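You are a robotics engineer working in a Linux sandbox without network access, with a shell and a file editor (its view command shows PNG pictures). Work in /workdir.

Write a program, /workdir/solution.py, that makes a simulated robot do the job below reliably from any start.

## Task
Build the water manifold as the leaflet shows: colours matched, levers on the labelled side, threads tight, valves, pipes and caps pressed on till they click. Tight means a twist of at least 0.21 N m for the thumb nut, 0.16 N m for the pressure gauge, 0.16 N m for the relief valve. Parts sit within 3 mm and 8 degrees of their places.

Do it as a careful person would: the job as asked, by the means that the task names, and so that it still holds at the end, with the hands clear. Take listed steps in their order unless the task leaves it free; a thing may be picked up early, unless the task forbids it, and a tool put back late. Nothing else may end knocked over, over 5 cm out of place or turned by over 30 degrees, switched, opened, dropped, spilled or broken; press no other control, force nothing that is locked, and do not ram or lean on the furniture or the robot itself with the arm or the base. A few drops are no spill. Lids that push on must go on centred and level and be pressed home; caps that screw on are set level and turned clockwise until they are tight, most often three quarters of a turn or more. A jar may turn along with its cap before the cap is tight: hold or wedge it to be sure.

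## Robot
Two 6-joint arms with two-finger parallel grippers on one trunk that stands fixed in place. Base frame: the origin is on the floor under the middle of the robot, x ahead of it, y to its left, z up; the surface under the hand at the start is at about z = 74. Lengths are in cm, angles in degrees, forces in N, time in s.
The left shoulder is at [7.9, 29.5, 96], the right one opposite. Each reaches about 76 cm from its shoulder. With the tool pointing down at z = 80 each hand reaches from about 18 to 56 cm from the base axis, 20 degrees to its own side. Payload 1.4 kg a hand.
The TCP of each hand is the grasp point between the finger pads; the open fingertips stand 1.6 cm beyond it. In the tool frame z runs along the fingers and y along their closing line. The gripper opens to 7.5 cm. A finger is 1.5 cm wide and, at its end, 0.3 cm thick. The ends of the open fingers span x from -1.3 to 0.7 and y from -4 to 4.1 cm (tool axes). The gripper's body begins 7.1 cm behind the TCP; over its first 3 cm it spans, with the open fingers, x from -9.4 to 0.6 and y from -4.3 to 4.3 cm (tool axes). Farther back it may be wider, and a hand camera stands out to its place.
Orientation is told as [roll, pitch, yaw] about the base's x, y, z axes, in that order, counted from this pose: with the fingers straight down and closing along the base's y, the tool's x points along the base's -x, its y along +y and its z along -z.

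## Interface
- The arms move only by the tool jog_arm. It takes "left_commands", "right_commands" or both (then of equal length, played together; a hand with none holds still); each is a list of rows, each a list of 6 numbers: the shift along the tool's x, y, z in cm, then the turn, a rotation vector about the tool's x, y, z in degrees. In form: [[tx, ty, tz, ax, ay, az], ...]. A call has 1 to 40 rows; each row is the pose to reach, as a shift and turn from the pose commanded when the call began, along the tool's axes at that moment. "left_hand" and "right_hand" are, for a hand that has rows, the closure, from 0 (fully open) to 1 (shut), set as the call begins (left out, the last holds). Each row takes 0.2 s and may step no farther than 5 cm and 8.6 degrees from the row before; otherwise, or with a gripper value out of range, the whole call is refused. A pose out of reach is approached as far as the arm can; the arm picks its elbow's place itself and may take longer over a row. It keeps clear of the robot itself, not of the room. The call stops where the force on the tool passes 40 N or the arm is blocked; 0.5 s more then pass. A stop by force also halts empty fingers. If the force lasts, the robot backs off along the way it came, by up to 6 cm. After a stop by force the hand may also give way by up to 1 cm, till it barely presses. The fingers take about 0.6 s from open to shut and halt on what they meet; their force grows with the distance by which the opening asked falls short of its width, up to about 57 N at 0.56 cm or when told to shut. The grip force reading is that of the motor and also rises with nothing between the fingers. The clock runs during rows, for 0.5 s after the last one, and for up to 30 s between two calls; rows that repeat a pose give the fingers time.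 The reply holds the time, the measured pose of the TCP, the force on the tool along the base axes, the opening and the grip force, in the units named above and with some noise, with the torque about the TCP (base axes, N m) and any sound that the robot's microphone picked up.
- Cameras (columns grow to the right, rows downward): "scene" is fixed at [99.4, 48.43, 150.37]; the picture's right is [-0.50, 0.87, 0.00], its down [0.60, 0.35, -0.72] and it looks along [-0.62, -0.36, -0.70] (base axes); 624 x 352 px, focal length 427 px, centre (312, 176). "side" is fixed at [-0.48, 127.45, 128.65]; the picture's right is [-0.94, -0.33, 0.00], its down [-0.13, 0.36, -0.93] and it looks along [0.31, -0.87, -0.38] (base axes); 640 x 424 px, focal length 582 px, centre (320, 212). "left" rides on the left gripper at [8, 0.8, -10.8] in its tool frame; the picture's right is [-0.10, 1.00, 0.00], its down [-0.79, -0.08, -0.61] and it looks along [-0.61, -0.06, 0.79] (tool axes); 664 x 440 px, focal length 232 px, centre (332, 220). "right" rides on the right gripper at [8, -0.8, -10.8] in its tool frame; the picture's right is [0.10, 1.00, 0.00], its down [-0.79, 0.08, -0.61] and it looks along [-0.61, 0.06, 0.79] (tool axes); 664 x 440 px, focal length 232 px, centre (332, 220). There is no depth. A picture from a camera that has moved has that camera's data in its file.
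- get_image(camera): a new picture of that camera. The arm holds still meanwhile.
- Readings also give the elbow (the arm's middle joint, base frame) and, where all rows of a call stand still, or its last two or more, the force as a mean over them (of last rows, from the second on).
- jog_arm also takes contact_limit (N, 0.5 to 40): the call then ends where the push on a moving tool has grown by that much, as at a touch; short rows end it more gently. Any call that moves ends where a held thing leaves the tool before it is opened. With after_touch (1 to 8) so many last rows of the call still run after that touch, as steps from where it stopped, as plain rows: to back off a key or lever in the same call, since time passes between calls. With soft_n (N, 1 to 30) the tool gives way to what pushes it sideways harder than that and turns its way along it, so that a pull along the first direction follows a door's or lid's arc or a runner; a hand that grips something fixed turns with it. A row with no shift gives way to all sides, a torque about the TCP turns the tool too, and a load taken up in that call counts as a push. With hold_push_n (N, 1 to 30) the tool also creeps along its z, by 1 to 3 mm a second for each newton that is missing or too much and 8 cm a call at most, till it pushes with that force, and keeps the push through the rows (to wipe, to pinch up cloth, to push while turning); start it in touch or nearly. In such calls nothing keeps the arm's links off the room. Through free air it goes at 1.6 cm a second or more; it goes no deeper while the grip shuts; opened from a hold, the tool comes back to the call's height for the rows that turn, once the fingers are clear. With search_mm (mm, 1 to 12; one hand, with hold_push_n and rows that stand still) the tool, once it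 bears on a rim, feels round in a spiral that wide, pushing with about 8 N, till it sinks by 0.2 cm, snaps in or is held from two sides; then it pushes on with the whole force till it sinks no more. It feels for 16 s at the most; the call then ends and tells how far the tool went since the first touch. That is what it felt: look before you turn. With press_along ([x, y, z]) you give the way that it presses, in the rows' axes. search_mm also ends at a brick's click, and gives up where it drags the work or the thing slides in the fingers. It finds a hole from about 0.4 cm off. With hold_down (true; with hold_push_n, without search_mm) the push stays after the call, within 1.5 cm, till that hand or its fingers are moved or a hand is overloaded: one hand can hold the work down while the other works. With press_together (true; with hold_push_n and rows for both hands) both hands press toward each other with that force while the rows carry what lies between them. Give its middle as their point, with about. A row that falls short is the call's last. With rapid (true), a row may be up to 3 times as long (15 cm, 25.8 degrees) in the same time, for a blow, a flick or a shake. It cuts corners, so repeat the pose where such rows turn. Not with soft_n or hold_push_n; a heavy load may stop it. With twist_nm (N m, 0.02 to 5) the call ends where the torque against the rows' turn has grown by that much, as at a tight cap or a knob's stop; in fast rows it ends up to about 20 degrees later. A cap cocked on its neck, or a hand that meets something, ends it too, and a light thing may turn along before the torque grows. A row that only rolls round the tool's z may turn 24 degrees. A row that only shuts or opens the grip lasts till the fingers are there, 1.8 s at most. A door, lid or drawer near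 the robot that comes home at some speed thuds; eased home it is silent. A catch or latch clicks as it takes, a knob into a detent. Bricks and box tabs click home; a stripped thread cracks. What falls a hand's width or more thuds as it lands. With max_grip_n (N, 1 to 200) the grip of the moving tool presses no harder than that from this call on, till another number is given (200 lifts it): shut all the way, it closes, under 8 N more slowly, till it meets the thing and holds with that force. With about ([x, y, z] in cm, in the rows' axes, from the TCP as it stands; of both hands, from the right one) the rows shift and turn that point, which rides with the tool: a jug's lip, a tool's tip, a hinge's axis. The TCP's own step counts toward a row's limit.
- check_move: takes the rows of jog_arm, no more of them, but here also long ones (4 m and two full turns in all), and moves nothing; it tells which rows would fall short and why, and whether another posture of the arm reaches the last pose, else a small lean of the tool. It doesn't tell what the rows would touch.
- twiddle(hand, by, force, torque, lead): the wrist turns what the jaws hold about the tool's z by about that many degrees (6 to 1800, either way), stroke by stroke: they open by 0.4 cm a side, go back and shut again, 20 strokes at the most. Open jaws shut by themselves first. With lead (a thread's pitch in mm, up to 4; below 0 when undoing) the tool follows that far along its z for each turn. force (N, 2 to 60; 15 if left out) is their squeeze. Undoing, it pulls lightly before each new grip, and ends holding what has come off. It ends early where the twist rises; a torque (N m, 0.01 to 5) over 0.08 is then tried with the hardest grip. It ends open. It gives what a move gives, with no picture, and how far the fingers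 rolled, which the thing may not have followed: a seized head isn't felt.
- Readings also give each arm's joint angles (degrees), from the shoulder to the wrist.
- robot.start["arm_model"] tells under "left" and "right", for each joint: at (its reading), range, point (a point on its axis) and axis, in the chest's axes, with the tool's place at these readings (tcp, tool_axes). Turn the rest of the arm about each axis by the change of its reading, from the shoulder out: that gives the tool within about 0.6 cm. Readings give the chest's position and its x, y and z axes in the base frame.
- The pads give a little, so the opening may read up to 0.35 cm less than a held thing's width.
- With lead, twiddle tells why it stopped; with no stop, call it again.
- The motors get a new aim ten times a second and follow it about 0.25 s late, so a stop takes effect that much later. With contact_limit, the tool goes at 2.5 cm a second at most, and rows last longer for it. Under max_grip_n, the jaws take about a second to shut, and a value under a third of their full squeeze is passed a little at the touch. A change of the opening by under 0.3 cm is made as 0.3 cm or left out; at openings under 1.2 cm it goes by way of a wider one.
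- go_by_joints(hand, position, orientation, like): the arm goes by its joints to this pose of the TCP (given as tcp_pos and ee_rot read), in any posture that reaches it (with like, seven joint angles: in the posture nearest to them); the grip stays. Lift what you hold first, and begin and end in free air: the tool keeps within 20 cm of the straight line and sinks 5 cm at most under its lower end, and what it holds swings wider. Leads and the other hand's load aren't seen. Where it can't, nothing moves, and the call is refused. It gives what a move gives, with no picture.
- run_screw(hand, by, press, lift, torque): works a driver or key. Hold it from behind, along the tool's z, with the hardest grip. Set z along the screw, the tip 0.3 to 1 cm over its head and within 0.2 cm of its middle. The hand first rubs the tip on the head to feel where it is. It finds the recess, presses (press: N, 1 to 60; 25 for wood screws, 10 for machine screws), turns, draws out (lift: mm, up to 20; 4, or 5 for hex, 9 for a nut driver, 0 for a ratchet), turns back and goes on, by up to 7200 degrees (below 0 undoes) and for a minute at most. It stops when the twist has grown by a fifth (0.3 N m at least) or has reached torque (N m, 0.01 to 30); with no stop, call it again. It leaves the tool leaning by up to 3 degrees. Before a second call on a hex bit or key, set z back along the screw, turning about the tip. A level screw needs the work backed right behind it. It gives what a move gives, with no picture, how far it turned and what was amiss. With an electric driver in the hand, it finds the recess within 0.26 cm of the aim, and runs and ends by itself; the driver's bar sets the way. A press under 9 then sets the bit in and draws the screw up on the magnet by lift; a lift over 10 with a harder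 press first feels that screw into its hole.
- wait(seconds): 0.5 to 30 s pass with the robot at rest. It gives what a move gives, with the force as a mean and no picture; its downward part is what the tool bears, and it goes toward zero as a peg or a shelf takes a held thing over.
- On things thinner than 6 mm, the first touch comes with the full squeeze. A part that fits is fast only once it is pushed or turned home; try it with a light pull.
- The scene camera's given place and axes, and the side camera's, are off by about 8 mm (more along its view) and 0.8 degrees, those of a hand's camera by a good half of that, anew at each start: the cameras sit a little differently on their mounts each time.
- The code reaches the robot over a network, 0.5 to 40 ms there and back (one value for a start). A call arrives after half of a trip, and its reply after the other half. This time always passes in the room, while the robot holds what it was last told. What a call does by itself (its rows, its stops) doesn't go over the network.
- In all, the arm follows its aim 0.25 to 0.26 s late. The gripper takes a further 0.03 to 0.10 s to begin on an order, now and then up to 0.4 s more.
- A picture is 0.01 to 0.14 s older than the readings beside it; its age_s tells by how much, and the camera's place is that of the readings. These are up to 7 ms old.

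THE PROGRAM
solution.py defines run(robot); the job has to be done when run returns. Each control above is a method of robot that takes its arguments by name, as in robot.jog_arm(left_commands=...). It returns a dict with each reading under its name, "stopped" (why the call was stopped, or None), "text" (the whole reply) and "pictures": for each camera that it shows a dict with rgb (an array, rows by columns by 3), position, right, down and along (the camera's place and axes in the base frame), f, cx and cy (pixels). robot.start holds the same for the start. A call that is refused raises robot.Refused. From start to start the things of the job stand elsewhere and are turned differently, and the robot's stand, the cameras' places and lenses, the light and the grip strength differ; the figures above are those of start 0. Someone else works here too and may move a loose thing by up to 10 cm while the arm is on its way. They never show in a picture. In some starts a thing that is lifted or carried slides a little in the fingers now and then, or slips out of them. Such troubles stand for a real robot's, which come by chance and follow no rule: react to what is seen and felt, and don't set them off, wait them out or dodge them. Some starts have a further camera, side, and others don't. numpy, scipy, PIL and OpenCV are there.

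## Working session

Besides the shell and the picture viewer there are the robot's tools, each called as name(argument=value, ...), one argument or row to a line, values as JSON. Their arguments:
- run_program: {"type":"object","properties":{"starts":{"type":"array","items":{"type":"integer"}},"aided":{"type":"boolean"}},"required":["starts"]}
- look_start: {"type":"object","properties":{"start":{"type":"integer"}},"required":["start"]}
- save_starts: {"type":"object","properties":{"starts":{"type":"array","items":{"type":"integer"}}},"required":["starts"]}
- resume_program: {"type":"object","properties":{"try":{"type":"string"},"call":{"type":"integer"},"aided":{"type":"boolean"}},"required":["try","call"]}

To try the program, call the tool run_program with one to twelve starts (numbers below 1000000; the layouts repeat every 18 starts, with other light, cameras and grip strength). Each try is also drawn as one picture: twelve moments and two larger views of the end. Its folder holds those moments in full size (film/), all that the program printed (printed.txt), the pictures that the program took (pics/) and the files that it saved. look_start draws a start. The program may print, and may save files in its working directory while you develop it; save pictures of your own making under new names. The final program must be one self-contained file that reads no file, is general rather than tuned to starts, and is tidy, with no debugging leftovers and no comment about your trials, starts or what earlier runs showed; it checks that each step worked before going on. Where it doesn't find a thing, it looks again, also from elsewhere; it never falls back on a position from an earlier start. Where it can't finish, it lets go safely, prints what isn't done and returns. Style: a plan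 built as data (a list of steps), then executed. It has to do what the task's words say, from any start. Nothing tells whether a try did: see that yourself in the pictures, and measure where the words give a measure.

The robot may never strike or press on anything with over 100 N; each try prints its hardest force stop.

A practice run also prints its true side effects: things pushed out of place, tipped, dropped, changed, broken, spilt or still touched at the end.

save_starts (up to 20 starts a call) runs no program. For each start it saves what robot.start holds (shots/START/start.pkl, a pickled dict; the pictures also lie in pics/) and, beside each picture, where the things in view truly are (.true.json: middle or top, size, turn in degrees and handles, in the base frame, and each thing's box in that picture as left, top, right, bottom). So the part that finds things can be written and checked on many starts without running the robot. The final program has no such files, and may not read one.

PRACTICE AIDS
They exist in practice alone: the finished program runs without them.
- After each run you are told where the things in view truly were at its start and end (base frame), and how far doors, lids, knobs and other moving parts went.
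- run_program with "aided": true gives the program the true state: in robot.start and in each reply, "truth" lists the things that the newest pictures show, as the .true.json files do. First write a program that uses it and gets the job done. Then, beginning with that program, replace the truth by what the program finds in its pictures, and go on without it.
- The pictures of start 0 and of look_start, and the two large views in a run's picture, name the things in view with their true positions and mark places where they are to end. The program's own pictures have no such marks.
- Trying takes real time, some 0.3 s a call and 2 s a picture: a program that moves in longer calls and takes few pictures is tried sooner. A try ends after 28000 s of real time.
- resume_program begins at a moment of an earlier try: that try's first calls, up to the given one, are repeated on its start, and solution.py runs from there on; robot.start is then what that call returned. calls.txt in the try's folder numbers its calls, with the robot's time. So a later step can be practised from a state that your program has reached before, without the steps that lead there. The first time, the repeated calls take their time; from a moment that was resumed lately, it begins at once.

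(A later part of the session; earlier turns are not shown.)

```bash
cd /workdir; ls runs/044_start169 runs/044_start171; cat tmp/tl.py; cat tmp/tile.py; ls runs/044_start169/pics | wc -l; head -5 runs/044_start169/calls.txt
```

```text
runs/044_start169:
calls.txt
film
film.png
pics
printed.txt
solution.py

runs/044_start171:
calls.txt
film
film.png
pics
printed.txt
solution.py
import sys,glob,os,json
run=sys.argv[1]; lo,hi=float(sys.argv[2]),float(sys.argv[3])
P=sorted([p for p in glob.glob(f'runs/{run}/pics/*.png') if not os.path.basename(p).startswith('000')],key=lambda p:int(os.path.basename(p).split('_')[0]))
k=0; t0=0; line=''
for l in open(f'runs/{run}/calls.txt'):
    n,t,_,name=l.split()[:4]; t=float(t)
    if name=='get_image':
        p=P[k]; k+=1
        if lo<=t<=hi: print(line,'->',n,round(t),os.path.basename(p)[:-4],[round(x) for x in json.load(open(p[:-3]+'json'))['position']])
        line=''
    elif name=='jog_arm': line+=f' {t-t0:.1f}'
    t0=t
import sys,glob
from PIL import Image, ImageDraw
run=sys.argv[1]; ns=sys.argv[2:]
ims=[]
for n in ns:
    f=glob.glob(f'runs/{run}/pics/{int(n):03d}_*.png')[0]
    im=Image.open(f).convert('RGB'); ImageDraw.Draw(im).text((4,4),f.split('/')[-1],fill=(255,255,0)); ims.append(im)
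c=3 if len(ims)>4 else 2
W,H=664,440
out=Image.new('RGB',(W*c,H*((len(ims)+c-1)//c)))
for i,im in enumerate(ims): out.paste(im,((i%c)*W,(i//c)*H))
out.save('tmp/b.png')
356
1 1.6 s wait
2 1.6 s get_image
3 3.1 s wait
4 3.2 s get_image
5 4.5 s jog_arm
```

View /workdir/runs/044_start169/film.png

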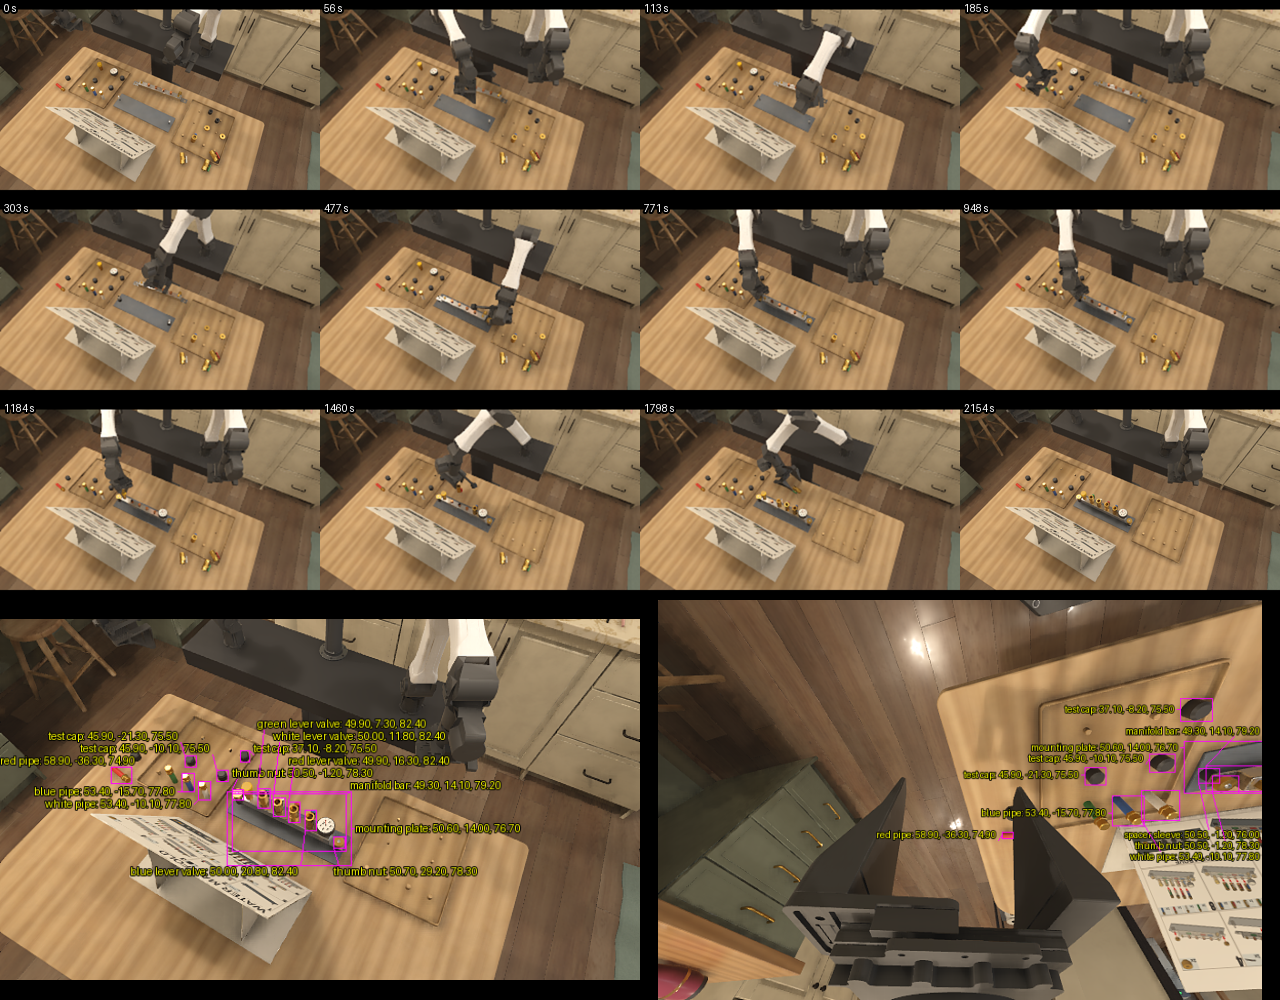

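View /workdir/runs/044_start171/film.png

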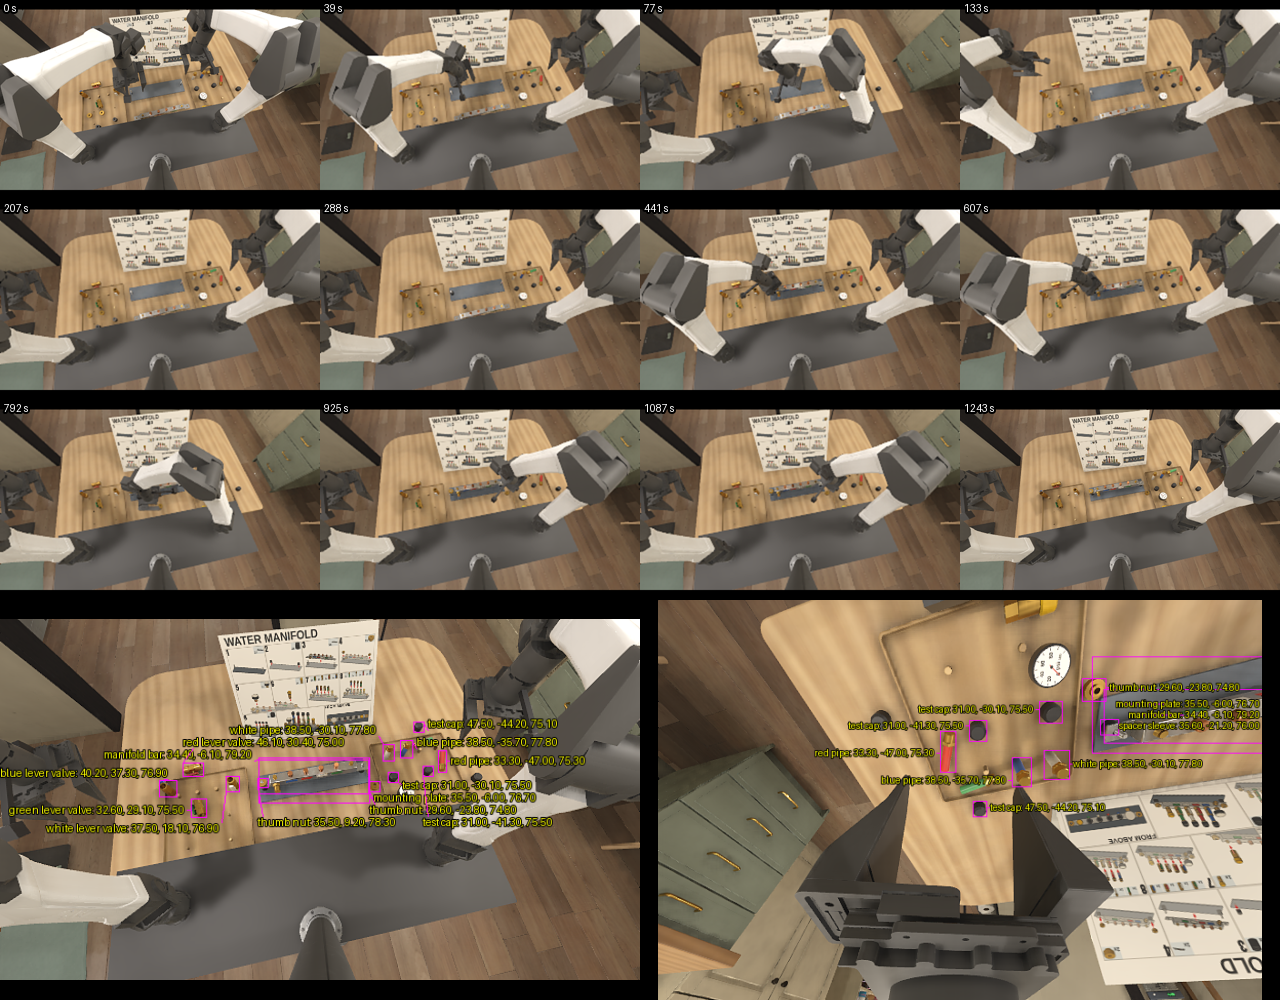

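```bash
cd /workdir; cat src/25_parts.py; cat src/80_skills.py
```

```text
# ---------------------------------------------------------------- the things of the job and the hand

@dataclass
class Grip:
    """A place at which the fingers may take a part: their tips pass it by the depth.

    Turns are directions of the closing line in degrees, and the offset moves the place along it.
    Leans are the least and the greatest angle, in degrees, by which the fingers may point away from the part's foot.
    An endwise grip closes along the part's axis; its turns are the directions from which the fingers come.
    What stands out beside the place by no more than the bulge may come between the fingers.
    """
    height: float
    width: float
    depth: float
    turns: tuple = (0,)
    offset: float = 0.0
    cost: float = 0.0
    leans: tuple = (0, 140)
    endwise: bool = False
    bulge: float = 0.06


@dataclass(eq=False)
class Kind:
    """A sort of part. Its z axis points up once it is fitted, and its origin is the middle of its foot.

    The weight, in N, is given where it is enough to bend the arm.
    """
    name: str
    solids: list
    grips: list = ()
    rests: list = ()
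    keyed: bool = False
    weight: float = 0.0

    def __post_init__(self):
        self.corners = np.vstack([solid.corners for solid in self.solids])
        self.height = self.corners[:, 2].max()
        self.middle, self.squat = Z * self.height / 2, self.height < 4.5
        self.reach = np.linalg.norm(self.corners - self.middle, axis=1).max()
        self.skin = np.vstack([solid.skin(max(0.6, self.reach / 20)) for solid in self.solids])
        self.rests = [self.resting(*angles) for angles in [(0, 0), *self.rests]]
        self.faces = {}

    def resting(self, tilt, spin=0):
        """The pose in which the part, tilted by so many degrees, touches the floor with its middle over the origin."""
        rotation = about(Y, tilt * DEG) @ about(Z, spin * DEG)
        return pose(-turned(rotation, self.middle) * [1, 1, 0] - Z * (self.corners @ rotation[2]).min(), rotation)

    def propped(self, frame):
        """Whether the part could keep this pose only by leaning on something."""
        ups = np.array([rest[2, :3] for rest in self.rests])
        apart = angle_between(ups, frame[2, :3]) if self.keyed else angle_between(ups, Z) - angle_between(frame[2, :3], Z)
        return abs(apart).min() > 7 * DEG

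    def face(self, direction):
        """Points that stand for the part as seen along a direction, with their colours, and points just around it."""
        key = tuple(np.round(direction * 8).astype(int))
        if key not in self.faces:
            along = unit(np.array(key, float))
            axes = np.linalg.svd(along[None])[2][1:]
            cell = min(math.sqrt(ConvexHull(self.skin @ axes.T).volume / 90), 0.6)
            ticks = cell * np.arange(-int(self.reach / cell) - 2, int(self.reach / cell) + 3)
            points = self.middle + np.c_[tuple(combinations(ticks, ticks))] @ axes
            eye = self.middle - 300 * along
            depth, colour = cast([(self.solids, np.eye(4))], eye, unit(points - eye))
            hit = np.isfinite(depth)
            apart, (rows, columns) = ndimage.distance_transform_edt(~hit.reshape(len(ticks), -1), return_indices=True)
            ring, nearest = (apart.ravel() > 1) & (apart.ravel() <= 2), (rows * len(ticks) + columns).ravel()
            points = eye + unit(points - eye) * depth[nearest, None]
            inner, ring = hit & (colour != SHINY), np.flatnonzero(ring & (colour[nearest] != SHINY))[::2]
            points[inner] -= 0.08 * unit((points[inner] - self.middle) @ axes.T @ axes)
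            colours = np.r_[np.where(colour == BRASS, POLISHED, colour)[inner], colour[nearest[ring]]]
            self.faces[key] = np.vstack([points[inner], points[ring]]), colours, inner.sum(), inner.sum() * cell ** 2
        return self.faces[key]


PLATE_LENGTH, PLATE_WIDTH, PLATE_TOP, STUD_TOP, STUD_SPAN = 33.5, 8.86, 0.8, 5.5, 15.21
TAB, BAR_TOP, PORT_TOP, STUB_TOP, STUB_SPAN = 0.42, 2.8, 4.3, 4.0, 11.28
PORTS = np.array([1.5, 0.5, -0.5, -1.5]) * 4.505
LABELLED = {"blue": BLUE, "red": RED, "white": WHITE, "green": GREEN}

PLATE = [box(GREY, (-PLATE_WIDTH / 2, PLATE_WIDTH / 2), (-PLATE_LENGTH / 2, PLATE_LENGTH / 2),
             (PLATE_TOP - 0.1, PLATE_TOP))]
STUDS = [lathe(SHINY, (0.78, PLATE_TOP), (0.78, STUD_TOP), sides=12, at=pose(Y * y)) for y in (STUD_SPAN, -STUD_SPAN)]
INLET = pose((0, 11.3, 1.3), about(Y, -90 * DEG))

BAR = Kind("manifold bar", [
    box(SHINY, (-1.24, 1.24), (-12.85, 12.85), (0, BAR_TOP - 0.05)),
    box(BRIGHT, (-1.25, 1.25), (-12.86, 12.86), (BAR_TOP - 0.05, BAR_TOP)),
    box(SHINY, (-1.24, 1.24), (-16.59, 16.59), (0, TAB - 0.03)),
    *[box(BRIGHT, (-1.25, 1.25), (12.86 * k, 16.6 * k), (TAB - 0.03, TAB)) for k in (1, -1)],
    lathe(BRASS, (2.15, 1.25), (2.15, 2.1), sides=6, phase=30 * DEG, at=INLET),
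    lathe(BRASS, (1.72, 2.1), (1.72, 3.68), (1.52, 3.78), at=INLET),
    *[lathe(BRASS, (1.08, BAR_TOP), (1.08, STUB_TOP - 0.08), (0.92, STUB_TOP), at=pose(Y * y))
      for y in (STUB_SPAN, -STUB_SPAN)],
    *[lathe(COPPER, (1.47, BAR_TOP), (1.47, PORT_TOP - 0.08), (1.31, PORT_TOP), at=pose(Y * y)) for y in PORTS]],
    [Grip(3.7, 5.97, 0.65, (0, 180), leans=(0, 30)), Grip(3.9, 5.97, 0.6, (0, 180), cost=0.5, leans=(20, 30))],
    keyed=True, weight=5.6)
SPACER = Kind("spacer sleeve", [lathe(BLACK, (2.17, 0), (2.17, 2.2))], [Grip(1.3, 2.17, 0.7)], [(90, 0)])
NUT_COLLAR = 0.58
NUT = Kind("thumb nut", [lathe(BRASS, (2.76, NUT_COLLAR), (2.76, 1.6), sides=12),
                         lathe(BRASS, (1.6, 0), (1.6, NUT_COLLAR))],
           [Grip(1.2, 2.72, 0.45, leans=(0, 125)), Grip(0.68, 2.72, 0.35, leans=(130, 180))],
           [(180, 0), (90, 0), (46, 0)])
GAUGE = Kind("pressure gauge", [
    lathe(BLACK, (4.25, 2.4), (4.55, 2.55), (4.55, 4.1), (4.35, 4.4), sides=32),
    lathe(BRIGHT, (4.07, 4.3), (4.07, 4.42), sides=32),
    lathe(BRASS, (2.08, 0), (2.08, 2.4), sides=6)],
    [Grip(3.4, 4.55, 0.9, leans=(0, 115)), Grip(2.95, 4.55, 0.6, leans=(120, 180))], [(180, 0), (90, 0), (63, 0)])
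RELIEF = Kind("relief valve", [
    lathe(BRASS, (1.98, 0), (1.98, 1.5)),
    lathe(BRASS, (2.19, 1.5), (2.19, 3.8)),
    lathe(YELLOW, (2.75, 3.8), (2.75, 5.28), (2.16, 5.58))],
    [Grip(4.5, 2.75, 0.8), Grip(2.3, 2.19, 0.5, cost=2.0, leans=(60, 120)),
     Grip(1.0, 1.98, 0.5, cost=2.0, leans=(125, 180), bulge=0.12),
     Grip(2.79, 5.58, 0.55, (0, 5, 10), cost=2.0, endwise=True)], [(83.6, 0), (180, 0)])
CAP = Kind("test cap", [lathe(BLACK, (2.66, 0), (2.66, 1.84), (2.0, 2.2))],
           [Grip(1.1, 2.66, 0.65, leans=(0, 180))], [(90, 0), (180, 0)])
VALVES = {name: Kind(f"{name} lever valve", [
    lathe(BRASS, (2.34, 0), (2.34, 5.0)),
    box(colour, (-2.25, -1.65), (-0.57, 0.57), (1.39, 4.5))],
    [Grip(3.8, 2.34, 0.9, (0, 180)), Grip(3.6, 3.42, 0.8, (90, 270), -0.54, 0.3),
     Grip(3.6, 3.49, 0.7, (74, 106, 254, 286), -0.57, 0.6), Grip(3.8, 2.34, 0.7, (25, 155, 205, 335), cost=1.5),
     Grip(1.9, 3.49, 0.7, (74, 106, 254, 286), -0.57, 1.0, leans=(120, 180)),
     Grip(2.5, 5.0, 0.55, range(4, 360, 10), cost=1.5, endwise=True)], [(90, 106), (90, -106), (180, 0)], keyed=True)
    for name, colour in LABELLED.items()}
PIPES = {name: Kind(f"{name} pipe", [
    lathe(colour, (1.55, 0), (1.55, 5.0)),
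    lathe(BRASS, (2.26, 5.0), (2.26, 5.55), sides=6),
    lathe(BRASS, (1.8, 5.55), (1.8, 6.8), (1.6, 6.9))],
    [Grip(6.25, 1.8, 0.5, leans=(0, 110), bulge=0.25), Grip(3.2, 1.55, 0.45, cost=0.6),
     Grip(1.5, 1.55, 0.45, cost=1.0, leans=(115, 180)),
     Grip(3.45, 6.9, 0.15, (0, 5, 10), cost=2.5, endwise=True)], [(88, 30), (180, 0)])
    for name, colour in LABELLED.items()}
LEVERS = {kind: Kind("lever", [Solid(kind.solids[0].corners, SHINY), kind.solids[1]]) for kind in VALVES.values()}
STOCK = {BAR: 1, SPACER: 2, NUT: 2, GAUGE: 1, RELIEF: 1, CAP: 4,
         **{kind: 1 for kind in [*VALVES.values(), *PIPES.values()]}}

TRAY_LENGTH, TRAY_WIDTH, TRAY_FLOOR, TRAY_RIM = 28.0, 25.0, 0.4, 1.25
TRAY = [box(WOOD, (-14, 14), (-12.5, 12.5), (0, TRAY_FLOOR)),
        *[box(WOOD, (13.6 * k, 14 * k), (-12.5, 12.5), (0, TRAY_RIM)) for k in (1, -1)],
        *[box(WOOD, (-14, 14), (12.1 * k, 12.5 * k), (0, TRAY_RIM)) for k in (1, -1)]]
PEG_ROWS = {1: [(8.0, 2.83, 1.4, 1.7), (8.0, 8.5, 1.4, 1.7), (-0.9, 6.0, 0.85, 1.6), (-8.5, 6.0, 0.85, 1.6)],
            -1: [(8.5, 2.8, 1.15, 2.2), (8.5, 8.4, 1.15, 2.2), (-8.0, 5.1, 1.25, 1.3)]}
PEGS = {side: [lathe(WOOD, (width, 0), (width, height), sides=10, at=pose((x, y * k, 0)))
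               for x, y, width, height in rows for k in (1, -1)] for side, rows in PEG_ROWS.items()}
BEAM_FRONT = 16.3
TRUNK = [box(BLACK, (-8, BEAM_FRONT), (-42.5, 42.5), (78, 85.9)), box(BLACK, (-8, 1), (-4, 4), (85, 150)),
         *[lathe(BLACK, (11, 85), (11, 102), sides=10, at=pose((6, y, 0))) for y in (30, -30)]]
# The room round its own body that the robot keeps the hands out of, as the motors tell their poses.
KEPT_OUT = [box(BLACK, (-8, BEAM_FRONT + 0.6), (-43.5, 43.5), (78, 86.5)),
            *[lathe(BLACK, (13, 85), (13, 104), sides=16, at=pose((6, y, 0))) for y in (30, -30)]]
LEAFLET_WIDTH, LEAFLET_HEIGHT, LEAFLET_SLOPE = 42.6, 27.0, 0.5
UNSEEN = [box(WOOD, (0, 90), (-80, 80), (TABLE, TABLE + 7))]

OPEN, FINGERTIP, PAD_MIDDLE = 7.5, 1.62, -0.25


def finger(front, backs):
    """A finger's pieces from its tip on, given where its front edge is and where its back edge is at each cut."""
    cuts = list(zip((FINGERTIP, -1.12, -3.8, -5.2, -6.4), backs, (0.25, 0.75, 1.85, 2.5, 3.0), (0.25, 0.4, 0.8, 1.2, 1.5)))
    return [Solid([corner for z, back, front_y, back_y in pair
                   for corner in [(front, 0, z), (front, front_y, z), (back, 0, z), (back, back_y, z)]], BLACK)
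            for pair in zip(cuts, cuts[1:])]


FINGER = finger(0.55, (-0.56, -2.98, -6.0, -9.4, -9.4))
FINGER_ROOM = finger(0.65, (-0.72, -4.0, -7.3, -9.4, -9.4))
PALM = [box(BLACK, (-9.4, 0.7), (-4.8, 4.8), (-9.0, -6.4))]
MIRROR = np.diag([1.0, -1.0, 1.0, 1.0])


def hand_bodies(width):
    """The fingers and the gripper's body in the tool's axes."""
    return [(FINGER, pose(Y * width / 2)), (FINGER, MIRROR @ pose(Y * width / 2)), (PALM, np.eye(4))]


def balls(points, radius):
    return np.c_[points, np.full(len(points), radius)]


FINGER_BALLS = np.vstack([balls(solid.skin(spacing), radius) for solid, spacing, radius
                          in zip(FINGER_ROOM, (0.45, 0.8, 1.2, 1.2), (0.0, 0.15, 0.3, 0.3))])
BODY_BALLS = np.vstack([balls(PALM[0].skin(1.6), 0.5), balls([(-4.4, 0, z) for z in (-11, -14, -17)], 3.8),
                        balls([(x, 0, -11.7) for x in (0, 2, 4, 6)], 1.5), balls([(8.7, 0, -11.6)], 3.0)])


def hand_balls(width):
    """Balls that cover the hand, as rows of place and radius in the tool's axes."""
    finger = FINGER_BALLS + [0, width / 2, 0, 0]
    return np.vstack([finger, finger * [1, -1, 1, 1], BODY_BALLS])


# ---------------------------------------------------------------- picking up and putting down

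PINCH = np.array([PAD_MIDDLE, 0, FINGERTIP - 0.7])


class Gone(Trouble):
    """A part is not where it was thought to be."""


def standoff(arm, tool, width, least):
    """The lowest pose above this one, and at least so far above it, that is well clear of everything."""
    obstacles, heights = arm.scene.obstacles(arm.held), least + np.arange(-2.1, 9, 0.7)
    poses = shifted(tool, arm.scene.way_up(tool) * heights[:, None])
    gaps = [arm.gap_at(each, obstacles, width) if arm.chain.margin(each) > 2 * DEG else -9 for each in arm.solve(poses)]
    return poses[np.argmax(np.minimum(gaps, CLEAR) - 0.5 * (heights < least - 0.1) * (least + 3 - heights))]


def opening_for(arm, span, tool, part):
    """An opening that leaves about as much room beside a part as beside its neighbours."""
    margins, obstacles = np.array([0.25, 0.4, 0.6, 0.9, 1.3]), arm.scene.obstacles(part)
    widths = np.minimum(span + 2 * margins, OPEN)
    gaps = np.array([room(arm, tool, width, obstacles, 4.0) for width in widths])
    gaps[1:] = np.minimum.accumulate(gaps[1:])
    return widths[np.argmax(np.minimum(gaps, margins) + 0.1 * margins) if gaps.max() > 0 else 1]


def headroom(part, tool):
    """How far the tool must rise from a grasp for its fingertips to be over the part."""
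    return apply(part.frame, part.kind.skin)[:, 2].max() + 0.6 - apply(tool, Z * FINGERTIP)[2]


def reach_down(arm, part, grasp):
    """Looks at a part closely and puts the open fingers round it."""
    scene, name = arm.scene, part.kind.name
    above = headroom(part, part.frame @ grasp.frame)
    arm.travel(standoff(arm, part.frame @ grasp.frame, OPEN, above + 2.0), OPEN)
    shots = [arm.look()]
    seen = track(shots, scene, part)
    if seen is None:
        shots = [arm.look_at(part.centre, 20)]
        seen = track(shots, scene, part)
        arm.travel(standoff(arm, part.frame @ grasp.frame, OPEN, above + 2.0))
    debug(shots[-1], [part.body], part.centre, 'hover')
    if seen is False:
        raise Gone(f"the {name} is not where it was")
    if not part.mounted and second_thought(shots[-1], scene, part):
        raise Trouble(f"the {name} looks different from near")
    for other in scene.parts:
        if other is not part and not other.mounted and size(other.centre - part.centre) < 12:
            track(shots, scene, other, 1.0)
    width = opening_for(arm, grasp.span, part.frame @ grasp.frame, part)
    hover = shifted(part.frame @ grasp.frame, above * scene.way_up(part.frame @ grasp.frame))
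    arm.check(arm.line(hover, width=width))
    arm.settle(hover, 0.12, 0.3)
    shots.append(arm.look())
    if not (track(shots, scene, part, 0.5, 0.4 if seen else 0.6) or seen and track(shots[1:], scene, part) is not False):
        raise Gone(f"the {name} is not where it was")
    tool = part.frame @ grasp.frame
    arm.check(arm.shift(tool[:3, 3] - arm.tool[:3, 3], 0.7))
    arm.settle(tool, 0.08, 0.08, 8)
    log('  down', tw(arm.tool, tool), 'open', round(width, 2), force(arm))
    if size(twist_between(arm.tool, tool)[3:] / [0.4, 0.4, 0.7 if part.kind in (SPACER, CAP) else 0.4]) > 1:
        part.unsure = not part.mounted and part.kind is not BAR
        raise Trouble(f"the fingers do not get down to the {name}")


def take_hold(arm, part, grasp):
    """Shuts the fingers on the part that is between them."""
    tool = part.frame @ grasp.frame
    arm.play([arm.command] * 3, 0.0)
    log('  shut', arm.width, grasp.grip.width, tw(arm.tool, tool))
    if not -0.5 < arm.width - grasp.grip.width < 0.2 + grasp.grip.bulge:
        part.unsure = not part.mounted and part.kind is not BAR
        raise Trouble(f"the fingers did not shut on the {part.kind.name} as they should")
    slip = twist_between(pose(PINCH), inverse(arm.tool) @ tool @ pose(PINCH)) * [0, 1, 0, 1, 0, 1]
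    arm.held, arm.held_width = part, arm.width
    arm.hold = nudged(pose(PINCH), slip) @ pose(-PINCH) @ inverse(grasp.frame)


def sight_held(arm, shot):
    """Corrects the pose of the held part in the hand, in case it has slid."""
< truncated lines 276-285 >
...H) @ arm.hold
    scores = np.array([likeness(view, kind, hold, view.open, shifts)[0] for hold in holds])
    scores -= 0.1 * dot(shifts, shifts) + 0.1 * abs(np.linspace(-1, 1, len(holds)))[:, None]
    best, shift = np.unravel_index(scores.argmax(), scores.shape)
    slid = shifted(holds[best], shifts[shift])
    slid = turn_lever(view, kind, slid, view.open) if lever_shows else slid
    sunk = [] if kind.height < 3 else shifted(arm.hold, np.outer([0.7, 1.4, 2.1], -arm.tool[2, :3] * [1, 0, 1]))
    fit, other = fit_from(arm.hold, 0.1), max((fit_from(hold, 0.25) for hold in (slid, *sunk)), key=lambda each: each.hits)
    log('  held', fit.hits, round(fit.share, 2), tw(arm.hold, fit.frame), '| other', other.hits, tw(arm.hold, other.frame), arm.width)
    swung = size(twist_between(arm.hold, other.frame)[:2])
    end_on = abs(other.frame[:3, 2] @ unit(apply(other.frame, kind.middle) - view.origin)) > 0.99 and not kind.squat
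    if other.hits > (1.3 + 2 * swung * kind.squat) * fit.hits + 5 and other.share > 0.5 and not end_on:
        fit = other
    debug(view, [(kind.solids, fit.frame)], apply(fit.frame, kind.middle), 'held') if fit is other or fit.share < .5 else 0
    if fit.share > 0.25:
        arm.hold = fit.frame


def lift(arm):
    """Raises the held part clear of what it stood on, and out from under the robot's beam."""
    under = BEAM_FRONT + 1.5 - apply(inverse(arm.scene.trunk) @ arm.load, arm.held.kind.skin)[:, 0].min()
    up = 2.5 * arm.scene.way_up(arm.tool)
    arm.check(arm.shift(up + max(under - up[0], 0) * X, 0.6))
    arm.check(arm.line(standoff(arm, arm.tool, arm.width, 2.1), 1.0))
    sight_held(arm, arm.look())


class Descent:
    """Lets a held part down to its seat under a light push, told by how far the command leads the soft arm."""

    def __init__(self, arm, seat, rise):
        self.arm, self.seat, self.rise, self.free = arm, seat, rise, arm.lead + 0.5
        self.sag, self.felt_about = np.nan_to_num(arm.chain.backward(arm.command) - arm.joints), False
        self.holes = np.outer([-1, 1], Y) * (STUD_SPAN if arm.held.kind is BAR else 0)

    @property
    def height(self):
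        """How far the part is above its seat; of the bar, its higher end."""
        return apply(self.arm.load - self.seat, self.holes)[:, 2].max()

    @property
    def aside(self):
        return size((self.arm.load - self.seat)[:2, 3])

    @property
    def push(self):
        return self.arm.lead - self.free

    @property
    def caught(self):
        """Whether the mate holds the part from the side so that the soft wrist is bent over."""
        return self.arm.load[2, 2] < math.cos(4.5 * DEG)

    def approach(self):
        """Goes down till the part touches or enters its mate."""
        for _ in range(10):
            before = self.height
            self.step(np.zeros(3), -0.3)
            if self.height > self.rise + 0.1 and self.height < before - 0.1:
                self.free = self.arm.lead
                self.sag = np.nan_to_num(self.arm.chain.backward(self.arm.command) - self.arm.joints)
            if self.push > 0.5 or self.height < self.rise - 0.1:
                break

    def step(self, offset, up, hop=()):
        """Moves towards an offset from the seat's axis and up by so much, by way of the heights of a hop."""
        arm = self.arm
        miss = twist_between(arm.load, shifted(self.seat, offset))
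        aim = shifted(arm.command, [*np.clip(0.8 * miss[3:5], -0.25, 0.25), up])
        arm.check(arm.play([shifted(aim, height * Z) for height in (*hop, 0)]))
        log('    step', offset[:2], tw(self.seat, arm.load), 'push', round(self.push, 2), force(arm), truth(arm))

    def feel_in(self, entry, hop, stride):
        """Sets the part down at place after place along a spiral till it sinks in. Gives whether it did."""
        sunk = self.rise - entry
        for angle in np.sqrt(4 * math.pi * np.r_[0, 0, 0, np.arange(46)]):
            if self.height < sunk or self.aside > 0.8 or self.caught:
                break
            if angle > 0 and not self.felt_about:
                sunk, self.felt_about = min(sunk, self.height - 0.15), True
            offset = stride * angle / (2 * math.pi) * np.array([math.cos(angle), math.sin(angle), 0])
            self.step(offset, max(self.push - 0.7, -0.4), hop if angle else ())
        return self.height < sunk or self.caught

    def is_in(self, lowest, proud):
        """Whether the part stands upright in its mate, and has not tipped in the fingers or slid down beside it."""
        if self.felt_about and not self.arm.held.kind.squat:
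            sight_held(self.arm, self.arm.look())
        log('    is in?', tw(self.seat, self.arm.load))
        return self.aside < 0.7 and lowest < self.height < proud and self.arm.load[2, 2] > math.cos(9 * DEG)

    def sink(self, push):
        """Lets the part down as far as it goes, without pressing it sideways."""
        for _ in range(14):
            arm, before = self.arm, self.height
            aside = (arm.told - arm.command)[:2, 3]
            arm.check(arm.shift([*0.5 * aside, self.push - min(max(before, 0) + 0.6, push)], 0.5))
            log('    sink', tw(self.seat, arm.load), 'push', round(self.push, 2), force(arm), truth(arm))
            if before - self.height < 0.06 and size(aside) < 0.3:
                break


def let_go(arm):
    """Takes the push off, opens the fingers and lifts them clear."""
    part, width = arm.held, arm.width
    arm.relax()
    part.frame, arm.held = part.frame if arm.emptied else arm.load, None
    span = max(width, 0 if part.kind is BAR else 2 * abs(apply(arm.hold, part.kind.skin)[:, 1]).max())
    arm.play([arm.command] * 2, opening_for(arm, span, arm.tool, part))
    arm.check(arm.shift(Z * (headroom(part, arm.tool) + 1.0), 0.8))


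def set_down(arm, place):
    """Puts the held part down on the table."""
    part = arm.held
    arm.travel(standoff(arm, place @ inverse(arm.hold), arm.width, 2.1))
    sight_held(arm, arm.look())
    arm.check(arm.line(shifted(place, 0.9 * Z) @ inverse(arm.hold)))
    arm.settle(shifted(place, 0.9 * Z) @ inverse(arm.hold), 0.2, 0.25, 8)
    descent = Descent(arm, place, 0.0)
    descent.approach()
    descent.sink(0.5)
    let_go(arm)
    part.frame = shifted(place, (part.frame - place)[:3, 3] * [1, 1, 0])
    part.unsure = part.kind.squat and unsteady(part.kind, place) or part.kind.propped(place)


def examine(arm, part):
    """Looks at a part that may have tumbled from three sides, to tell whether it is there and how it lies."""
    scene, area = arm.scene, part.centre + lattice(2.0, 1)
    outward = unit((part.centre - apply(arm.calibration.foot, arm.chain.points[0])) * [1, 1, 0])
    shots = [arm.look_at(part.centre, 17, unit(about(Z, aside * DEG) @ outward - Z)) for aside in (-80, 0, 80)]
    scene.forget(part)
    for propped in (None, part.kind):
        found = find_parts(shots, scene, area, True, propped)
        seen = next((each for each in found if each.kind is part.kind), None)
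        if seen and seen.edges > 0.6:
            break
    debug_examine(shots, found, part)
    scene.parts += [each for each in found if each is not seen and each.edges > 0.6]
    if seen is None:
        raise Gone(f"the {part.kind.name} is not where it was")
    part.frame, part.edges, part.unsure = seen.frame, max(seen.edges, part.edges), False
    if part.kind is CAP and cap_is_reversed(shots, part) or part.kind is NUT and nut_is_reversed(shots, part):
        part.frame = part.frame @ swing(about(X, math.pi), part.kind.middle)
    log('  examined', part.kind.name, part.centre, 'tilt', round(np.degrees(np.arccos(part.frame[2, 2].clip(-1, 1)))), 'propped' * int(part.kind.propped(part.frame)), round(seen.edges, 2), true_part(part))
    scene.parts.append(part)


# ---------------------------------------------------------------- the mounting plate and what is on it

WIDE_REACHES = (8, 5, 3, 2, 1.5)


def mount_solids(arm, skip=None):
    """The plate with all that is mounted on it, in the plate's axes."""
    scene = arm.scene
    return PLATE + STUDS + [Solid(apply(inverse(scene.plate) @ part.frame, solid.corners), solid.colour)
                            for part in scene.parts if part.mounted and part not in (skip, arm.held)
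                            for solid in part.kind.solids]


def held_bodies(arm, shot):
    return [(arm.held.kind.solids, shot.camera @ inverse(arm.lens) @ arm.hold)] if arm.held else []


def sight_mount(arm, shot, skip=None):
    """Fits the plate, with all that is mounted on it, to a picture."""
    plate, others = arm.scene.plate, held_bodies(arm, shot) + ([skip.body] if skip else [])
    spread = carried(9 * arm.calibration.uncertainty(shot.told[0], shot.camera), shot.origin, plate[:3, 3])
    return refine([shot], mount_solids(arm, skip), plate, spread + spreads(0.1, 0.1, 0.1, 0.1), others, WIDE_REACHES, 4.0)


def find_plate(arm):
    """Looks for the plate afresh, as it may have been moved. Its long sides alone do not tell where it is along them."""
    scene, solids = arm.scene, mount_solids(arm)
    for along in ((0.4, 0, -1), (0.3, -0.5, -1), (0.3, 0.5, -1)):
        shot = arm.look_at(scene.plate[:3, 3], 30, unit(np.array(along)))
        frames = [guess @ pose(Y * slide) for guess in (scene.plate, search_plate(shot)) if guess is not None
                  for slide in range(-3, 4)]
        for _ in range(2):
            fits = [refine([shot], solids, frame, spreads(0.5, 3, 0.7, 0.25), held_bodies(arm, shot), WIDE_REACHES, 4.0)
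                    for frame in frames]
            frames = [fit.frame for fit in fits]
        fit = max(fits, key=lambda each: each.hits)
        log('  plate', fit.hits, round(fit.share, 2), tw(scene.plate, fit.frame), [each.hits for each in fits])
        if fit.hits > 30 and fit.share > 0.45:
            return scene.move_plate(on_table(fit.frame))
    raise Trouble("the mounting plate is not to be seen")


def present(arm, place, rise, in_doubt):
    """Brings the held part right over its mate. The place is told in the plate's axes. Gives the seat's pose."""
    scene = arm.scene
    for fresh in (in_doubt, True):
        if fresh:
            find_plate(arm)
        arm.travel(standoff(arm, shifted(scene.plate @ place, Z * rise) @ inverse(arm.hold), arm.width, 2.1))
        for close in (False, True):
            shot = arm.look()
            sight_held(arm, shot)
            fit = sight_mount(arm, shot)
            seat = fit.frame @ place
            log('  mount', fit.hits, fit.total, tw(scene.plate @ place, seat))
            debug(shot, [(PLATE + STUDS, fit.frame), (arm.held.kind.solids, arm.load)] + [(p.kind.solids, fit.frame @ inverse(arm.scene.plate) @ p.frame) for p in arm.scene.parts if p.mounted], shifted(seat, Z * rise)[:3, 3], 'mount') if close else 0
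            if not fresh and (fit.share < 0.4 < fit.total / 100 or size((seat - scene.plate @ place)[:2, 3]) > 0.6):
                break
            tool = shifted(seat, Z * (rise + 0.9)) @ inverse(arm.hold)
            if not close:
                arm.check(arm.line(tool, 1.0))
            arm.settle(tool, 0.06 if close else 0.15, 0.25)
        else:
            return seat


def looks_right(miss):
    return size(miss[3:]) < 0.33 and size(miss[:2]) < 7 * DEG


def sight_seated(arm, shot, part, place, starts, spin=0.01):
    """Fits a part on its mate to a picture, once from each of some twists from its place. Spin is in degrees."""
    scene, kind = arm.scene, part.kind
    shot.camera = scene.plate @ inverse(sight_mount(arm, shot, part).frame) @ shot.camera
    spread = spreads(0.3, 0.3, 0.1, 0.3) if kind is BAR else spreads(2, spin, 0.06, 0.3)
    return [refine([shot], kind.solids, nudged(scene.plate @ place, start), spread, scene.bodies(part), (4, 2.5, 1.5))
            for start in starts]


def inspect(arm, part, place, fast):
    """Measures a part that was just let go on its mate. Gives its twist from its place, or None if it is not there.

    It takes a second look, from another side, where the first one is poor or goes against what was felt.
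    """
    miss = None
    for again in (False, True):
        shot = arm.look_at(part.centre, 16, unit(np.array([0.7, 0, -1]))) if again else arm.look()
        fits = sight_seated(arm, shot, part, place, np.outer([0, 0.5, 1.0], np.r_[0, 0, 0, Z]))
        fit = max(fits, key=lambda each: each.hits * (1.15 if fast and each is fits[0] else 1))
        log('  inspect', [each.hits for each in fits], fit.total, tw(arm.scene.plate @ place, fit.frame), truth(arm, part.kind))
        debug(shot, [(part.kind.solids, fit.frame)], part.centre, 'inspect')
        if fit.hits > 12 and fit.share > 0.4:
            part.frame, miss = fit.frame, twist_between(arm.scene.plate @ place, fit.frame)
            if looks_right(miss) or not fast:
                break
    return miss


def lever_turn(arm, valve, place, tolerance):
    """By how much a valve is turned from its place, seen from the lever's side; from three places if it seems far off."""
    turns, spins = [], np.r_[0, -6, 6, -12, 12, -20:-90:-10, 20:90:10] * DEG
    for aside in (0, -0.5, 0.5):
        shot = arm.look_at(valve.centre, 17, unit(arm.scene.plate[:3, :3] @ [0.9, aside, -1]))
        fits = sight_seated(arm, shot, valve, place, np.outer(spins, np.r_[Z, 0, 0, 0]), 6)
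        fit = max(fits, key=lambda each: each.hits * each.share * (1.1 if each is fits[0] else 1))
        log('  lever', fit.hits, fit.total, tw(arm.scene.plate @ place, fit.frame), 'from', shot.origin - valve.centre, true_yaw(valve.kind))
        debug(shot, [(valve.kind.solids, fit.frame)], valve.centre, 'lever')
        if fit.hits > 25 and fit.share > 0.45:
            turns.append(twist_between(arm.scene.plate @ place, fit.frame)[2])
            if abs(turns[-1]) < tolerance - DEG:
                return turns[-1]
    if not turns:
        raise Trouble(f"the lever of the {valve.kind.name} is not to be seen")
    return np.median(turns)


def read_labels(arm, bar):
    """The colours of the labels under the bar's ports."""
    patch = np.c_[tuple(combinations([-1.3], np.linspace(-1, 1, 7), [1.5, 1.7, 1.9]))]
    odds = np.zeros((len(PORTS), len(LABELLED)))
    for aside in (0, 0.4, -0.4):
        shot = arm.look_at(bar.centre, 19, unit(bar.frame[:3, :3] @ [1, aside, -0.9]))
        shot.camera = arm.scene.plate @ inverse(sight_mount(arm, shot).frame) @ shot.camera
        for k, port in enumerate(PORTS):
            points = apply(bar.frame, patch + Y * port)
            odds[k] += [np.mean(shot.odds_at(colour, shot.project(points)) * shot.shows(points))
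                        for colour in LABELLED.values()]
        ports, colours = linear_sum_assignment(-odds)
        log('  labels', odds.round(1).tolist())
        if np.sort(odds[ports, colours])[1] > 0.5:
            return [list(LABELLED)[colour] for colour in colours]
    raise Trouble("the labels on the bar cannot be read")
```

```bash
cd /workdir; ./py tmp/tl.py 044_start169 1380 1900 | cut -c1-220
```

```text
 1.1 0.7 0.8 -> 779 1381 838_left [47, 47, 84]
 1.5 0.7 0.7 0.7 0.8 0.7 0.7 0.8 0.7 1.3 1.6 0.9 -> 793 1394 853_left [46, 47, 84]
 7.2 -> 796 1402 856_left [38, 25, 83]
 1.0 0.7 0.8 0.7 0.7 0.8 0.7 0.9 1.2 1.5 7.2 -> 809 1419 869_left [36, 12, 94]
 1.3 -> 812 1421 872_left [36, 12, 92]
 1.4 0.8 0.7 0.7 0.8 0.7 0.7 1.3 1.6 0.9 -> 824 1432 884_left [36, 12, 93]
 6.7 -> 827 1440 887_left [25, 5, 80]
 0.9 0.7 0.8 0.7 0.7 0.8 0.7 0.7 0.7 0.8 0.9 1.2 1.5 4.4 -> 843 1456 903_left [42, 15, 91]
 1.4 0.7 -> 847 1460 908_left [42, 15, 90]
 1.7 0.7 0.8 0.7 0.7 0.8 0.9 0.7 1.3 1.6 0.9 -> 860 1471 921_left [42, 15, 90]
 4.6 -> 863 1477 924_left [39, 17, 96]
 1.2 0.8 -> 867 1480 928_left [39, 17, 95]
 1.0 0.7 0.8 0.8 0.8 0.7 0.7 0.8 0.7 0.7 0.8 0.9 0.7 0.9 0.7 1.2 0.9 0.9 1.0 1.1 1.6 -> 890 1500 951_left [39, 17, 96]
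 10.2 -> 893 1511 954_left [52, 38, 85]
 1.2 0.8 -> 897 1514 958_left [52, 38, 82]
 1.5 0.7 1.3 1.6 0.9 -> 904 1521 965_left [51, 38, 83]
 7.4 -> 907 1529 968_left [38, 25, 82]
 0.9 0.7 0.8 0.7 0.7 0.8 0.7 0.7 0.8 0.9 1.2 1.5 8.2 -> 922 1549 984_left [36, 12, 94]
 8.7 -> 925 1559 987_left [39, 28, 82]
 1.0 0.7 -> 929 1561 991_left [39, 28, 80]
 1.5 0.7 0.7 0.7 0.8 0.7 0.7 1.4 1.5 1.0 -> 941 1572 1003_left [38, 28, 82]
 8.0 -> 944 1581 1006_left [36, 30, 93]
 0.9 0.7 0.7 0.8 0.7 0.8 0.7 0.7 0.9 1.2 1.5 4.8 -> 958 1596 1020_left [27, 24, 91]
 1.0 0.7 -> 962 1599 1024_left [27, 24, 89]
 1.5 1.5 1.6 0.9 -> 968 1606 1030_left [26, 24, 90]
 4.6 -> 971 1611 1033_left [39, 13, 96]
 1.2 0.7 0.8 -> 976 1615 1038_left [40, 13, 95]
 1.0 0.7 0.8 0.7 0.7 0.8 0.7 0.7 0.8 0.7 0.7 1.0 0.9 0.7 0.8 0.7 0.8 0.7 0.7 0.8 0.7 0.8 0.7 0.7 0.7 1.3 0.9 1.6 1.5 -> 1007 1640 1070_left [39, 13, 95]
 1.2 1.7 1.2 -> 1012 1646 1075_left [39, 13, 95]
 0.8 0.7 0.7 0.8 -> 1018 1650 1081_left [39, 12, 94]
 1.4 0.8 0.7 0.7 0.8 0.7 0.7 1.4 0.7 1.1 0.8 0.7 0.7 0.9 0.7 0.7 0.8 0.7 0.7 1.0 0.7 0.7 0.9 1.2 1.5 -> 1045 1672 1108_left [38, 13, 94]
 1.1 1.8 3.4 -> 1050 1680 1113_left [50, 22, 96]
 1.3 1.0 0.7 0.7 0.8 -> 1057 1685 1120_left [51, 23, 95]
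 1.7 0.7 0.7 1.4 0.7 1.2 0.7 0.8 0.8 0.7 0.8 0.8 0.7 0.7 0.8 0.8 0.9 0.6 0.9 1.2 1.7 -> 1080 1706 1144_left [50, 23, 95]
 12.2 -> 1083 1719 1147_left [48, 56, 83]
 1.0 0.8 0.7 0.7 -> 1089 1723 1153_left [49, 55, 81]
 -> 1091 1724 1155_left [49, 55, 81]
 2.2 1.9 -> 1095 1730 1159_left [45, 50, 96]
 2.9 -> 1098 1734 1162_left [54, 52, 100]
 6.4 -> 1101 1741 1165_left [43, 47, 96]
 1.7 -> 1104 1744 1168_left [50, 44, 96]
 8.1 -> 1107 1753 1171_left [48, 56, 83]
 1.1 0.8 0.7 -> 1112 1756 1176_left [49, 55, 82]
 1.5 0.8 1.5 1.6 1.0 -> 1119 1764 1183_left [48, 55, 81]
 1.1 6.8 -> 1123 1773 1187_left [38, 26, 81]
 0.9 0.7 0.8 0.7 0.7 0.8 0.7 0.7 0.8 0.7 0.7 0.8 0.7 0.7 1.0 1.5 1.6 10.5 -> 1143 1799 1208_left [35, 13, 93]
 0.8 0.7 0.8 -> 1148 1802 1213_left [36, 13, 91]
 1.2 0.8 0.7 1.3 1.6 0.9 -> 1156 1810 1221_left [36, 13, 92]
 6.8 -> 1159 1818 1224_left [24, 5, 79]
 0.9 0.7 0.8 0.7 0.7 0.7 0.8 0.7 0.7 0.8 0.7 0.7 0.7 1.0 1.6 1.5 4.5 -> 1178 1837 1243_left [42, 16, 90]
 1.0 0.7 0.8 0.7 -> 1184 1841 1249_left [43, 16, 88]
 1.5 0.7 0.7 0.8 0.7 0.7 0.8 0.7 0.7 1.4 1.5 1.0 -> 1198 1853 1263_left [42, 16, 88]
 4.9 -> 1201 1859 1266_left [38, 8, 94]
 1.2 0.8 0.9 0.8 0.7 0.7 0.7 -> 1210 1866 1275_left [39, 8, 94]
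 1.0 0.8 0.7 0.7 0.8 0.7 0.7 0.8 0.7 0.7 0.8 0.7 0.7 1.0 0.7 0.8 0.8 0.7 0.8 1.1 1.1 1.0 0.9 1.6 1.5 -> 1237 1889 1302_left [38, 8, 94]
 1.6 1.1 -> 1241 1892 1307_left [39, 13, 95]
 1.3 0.8 0.7 -> 1246 1896 1312_left [39, 13, 95]
```

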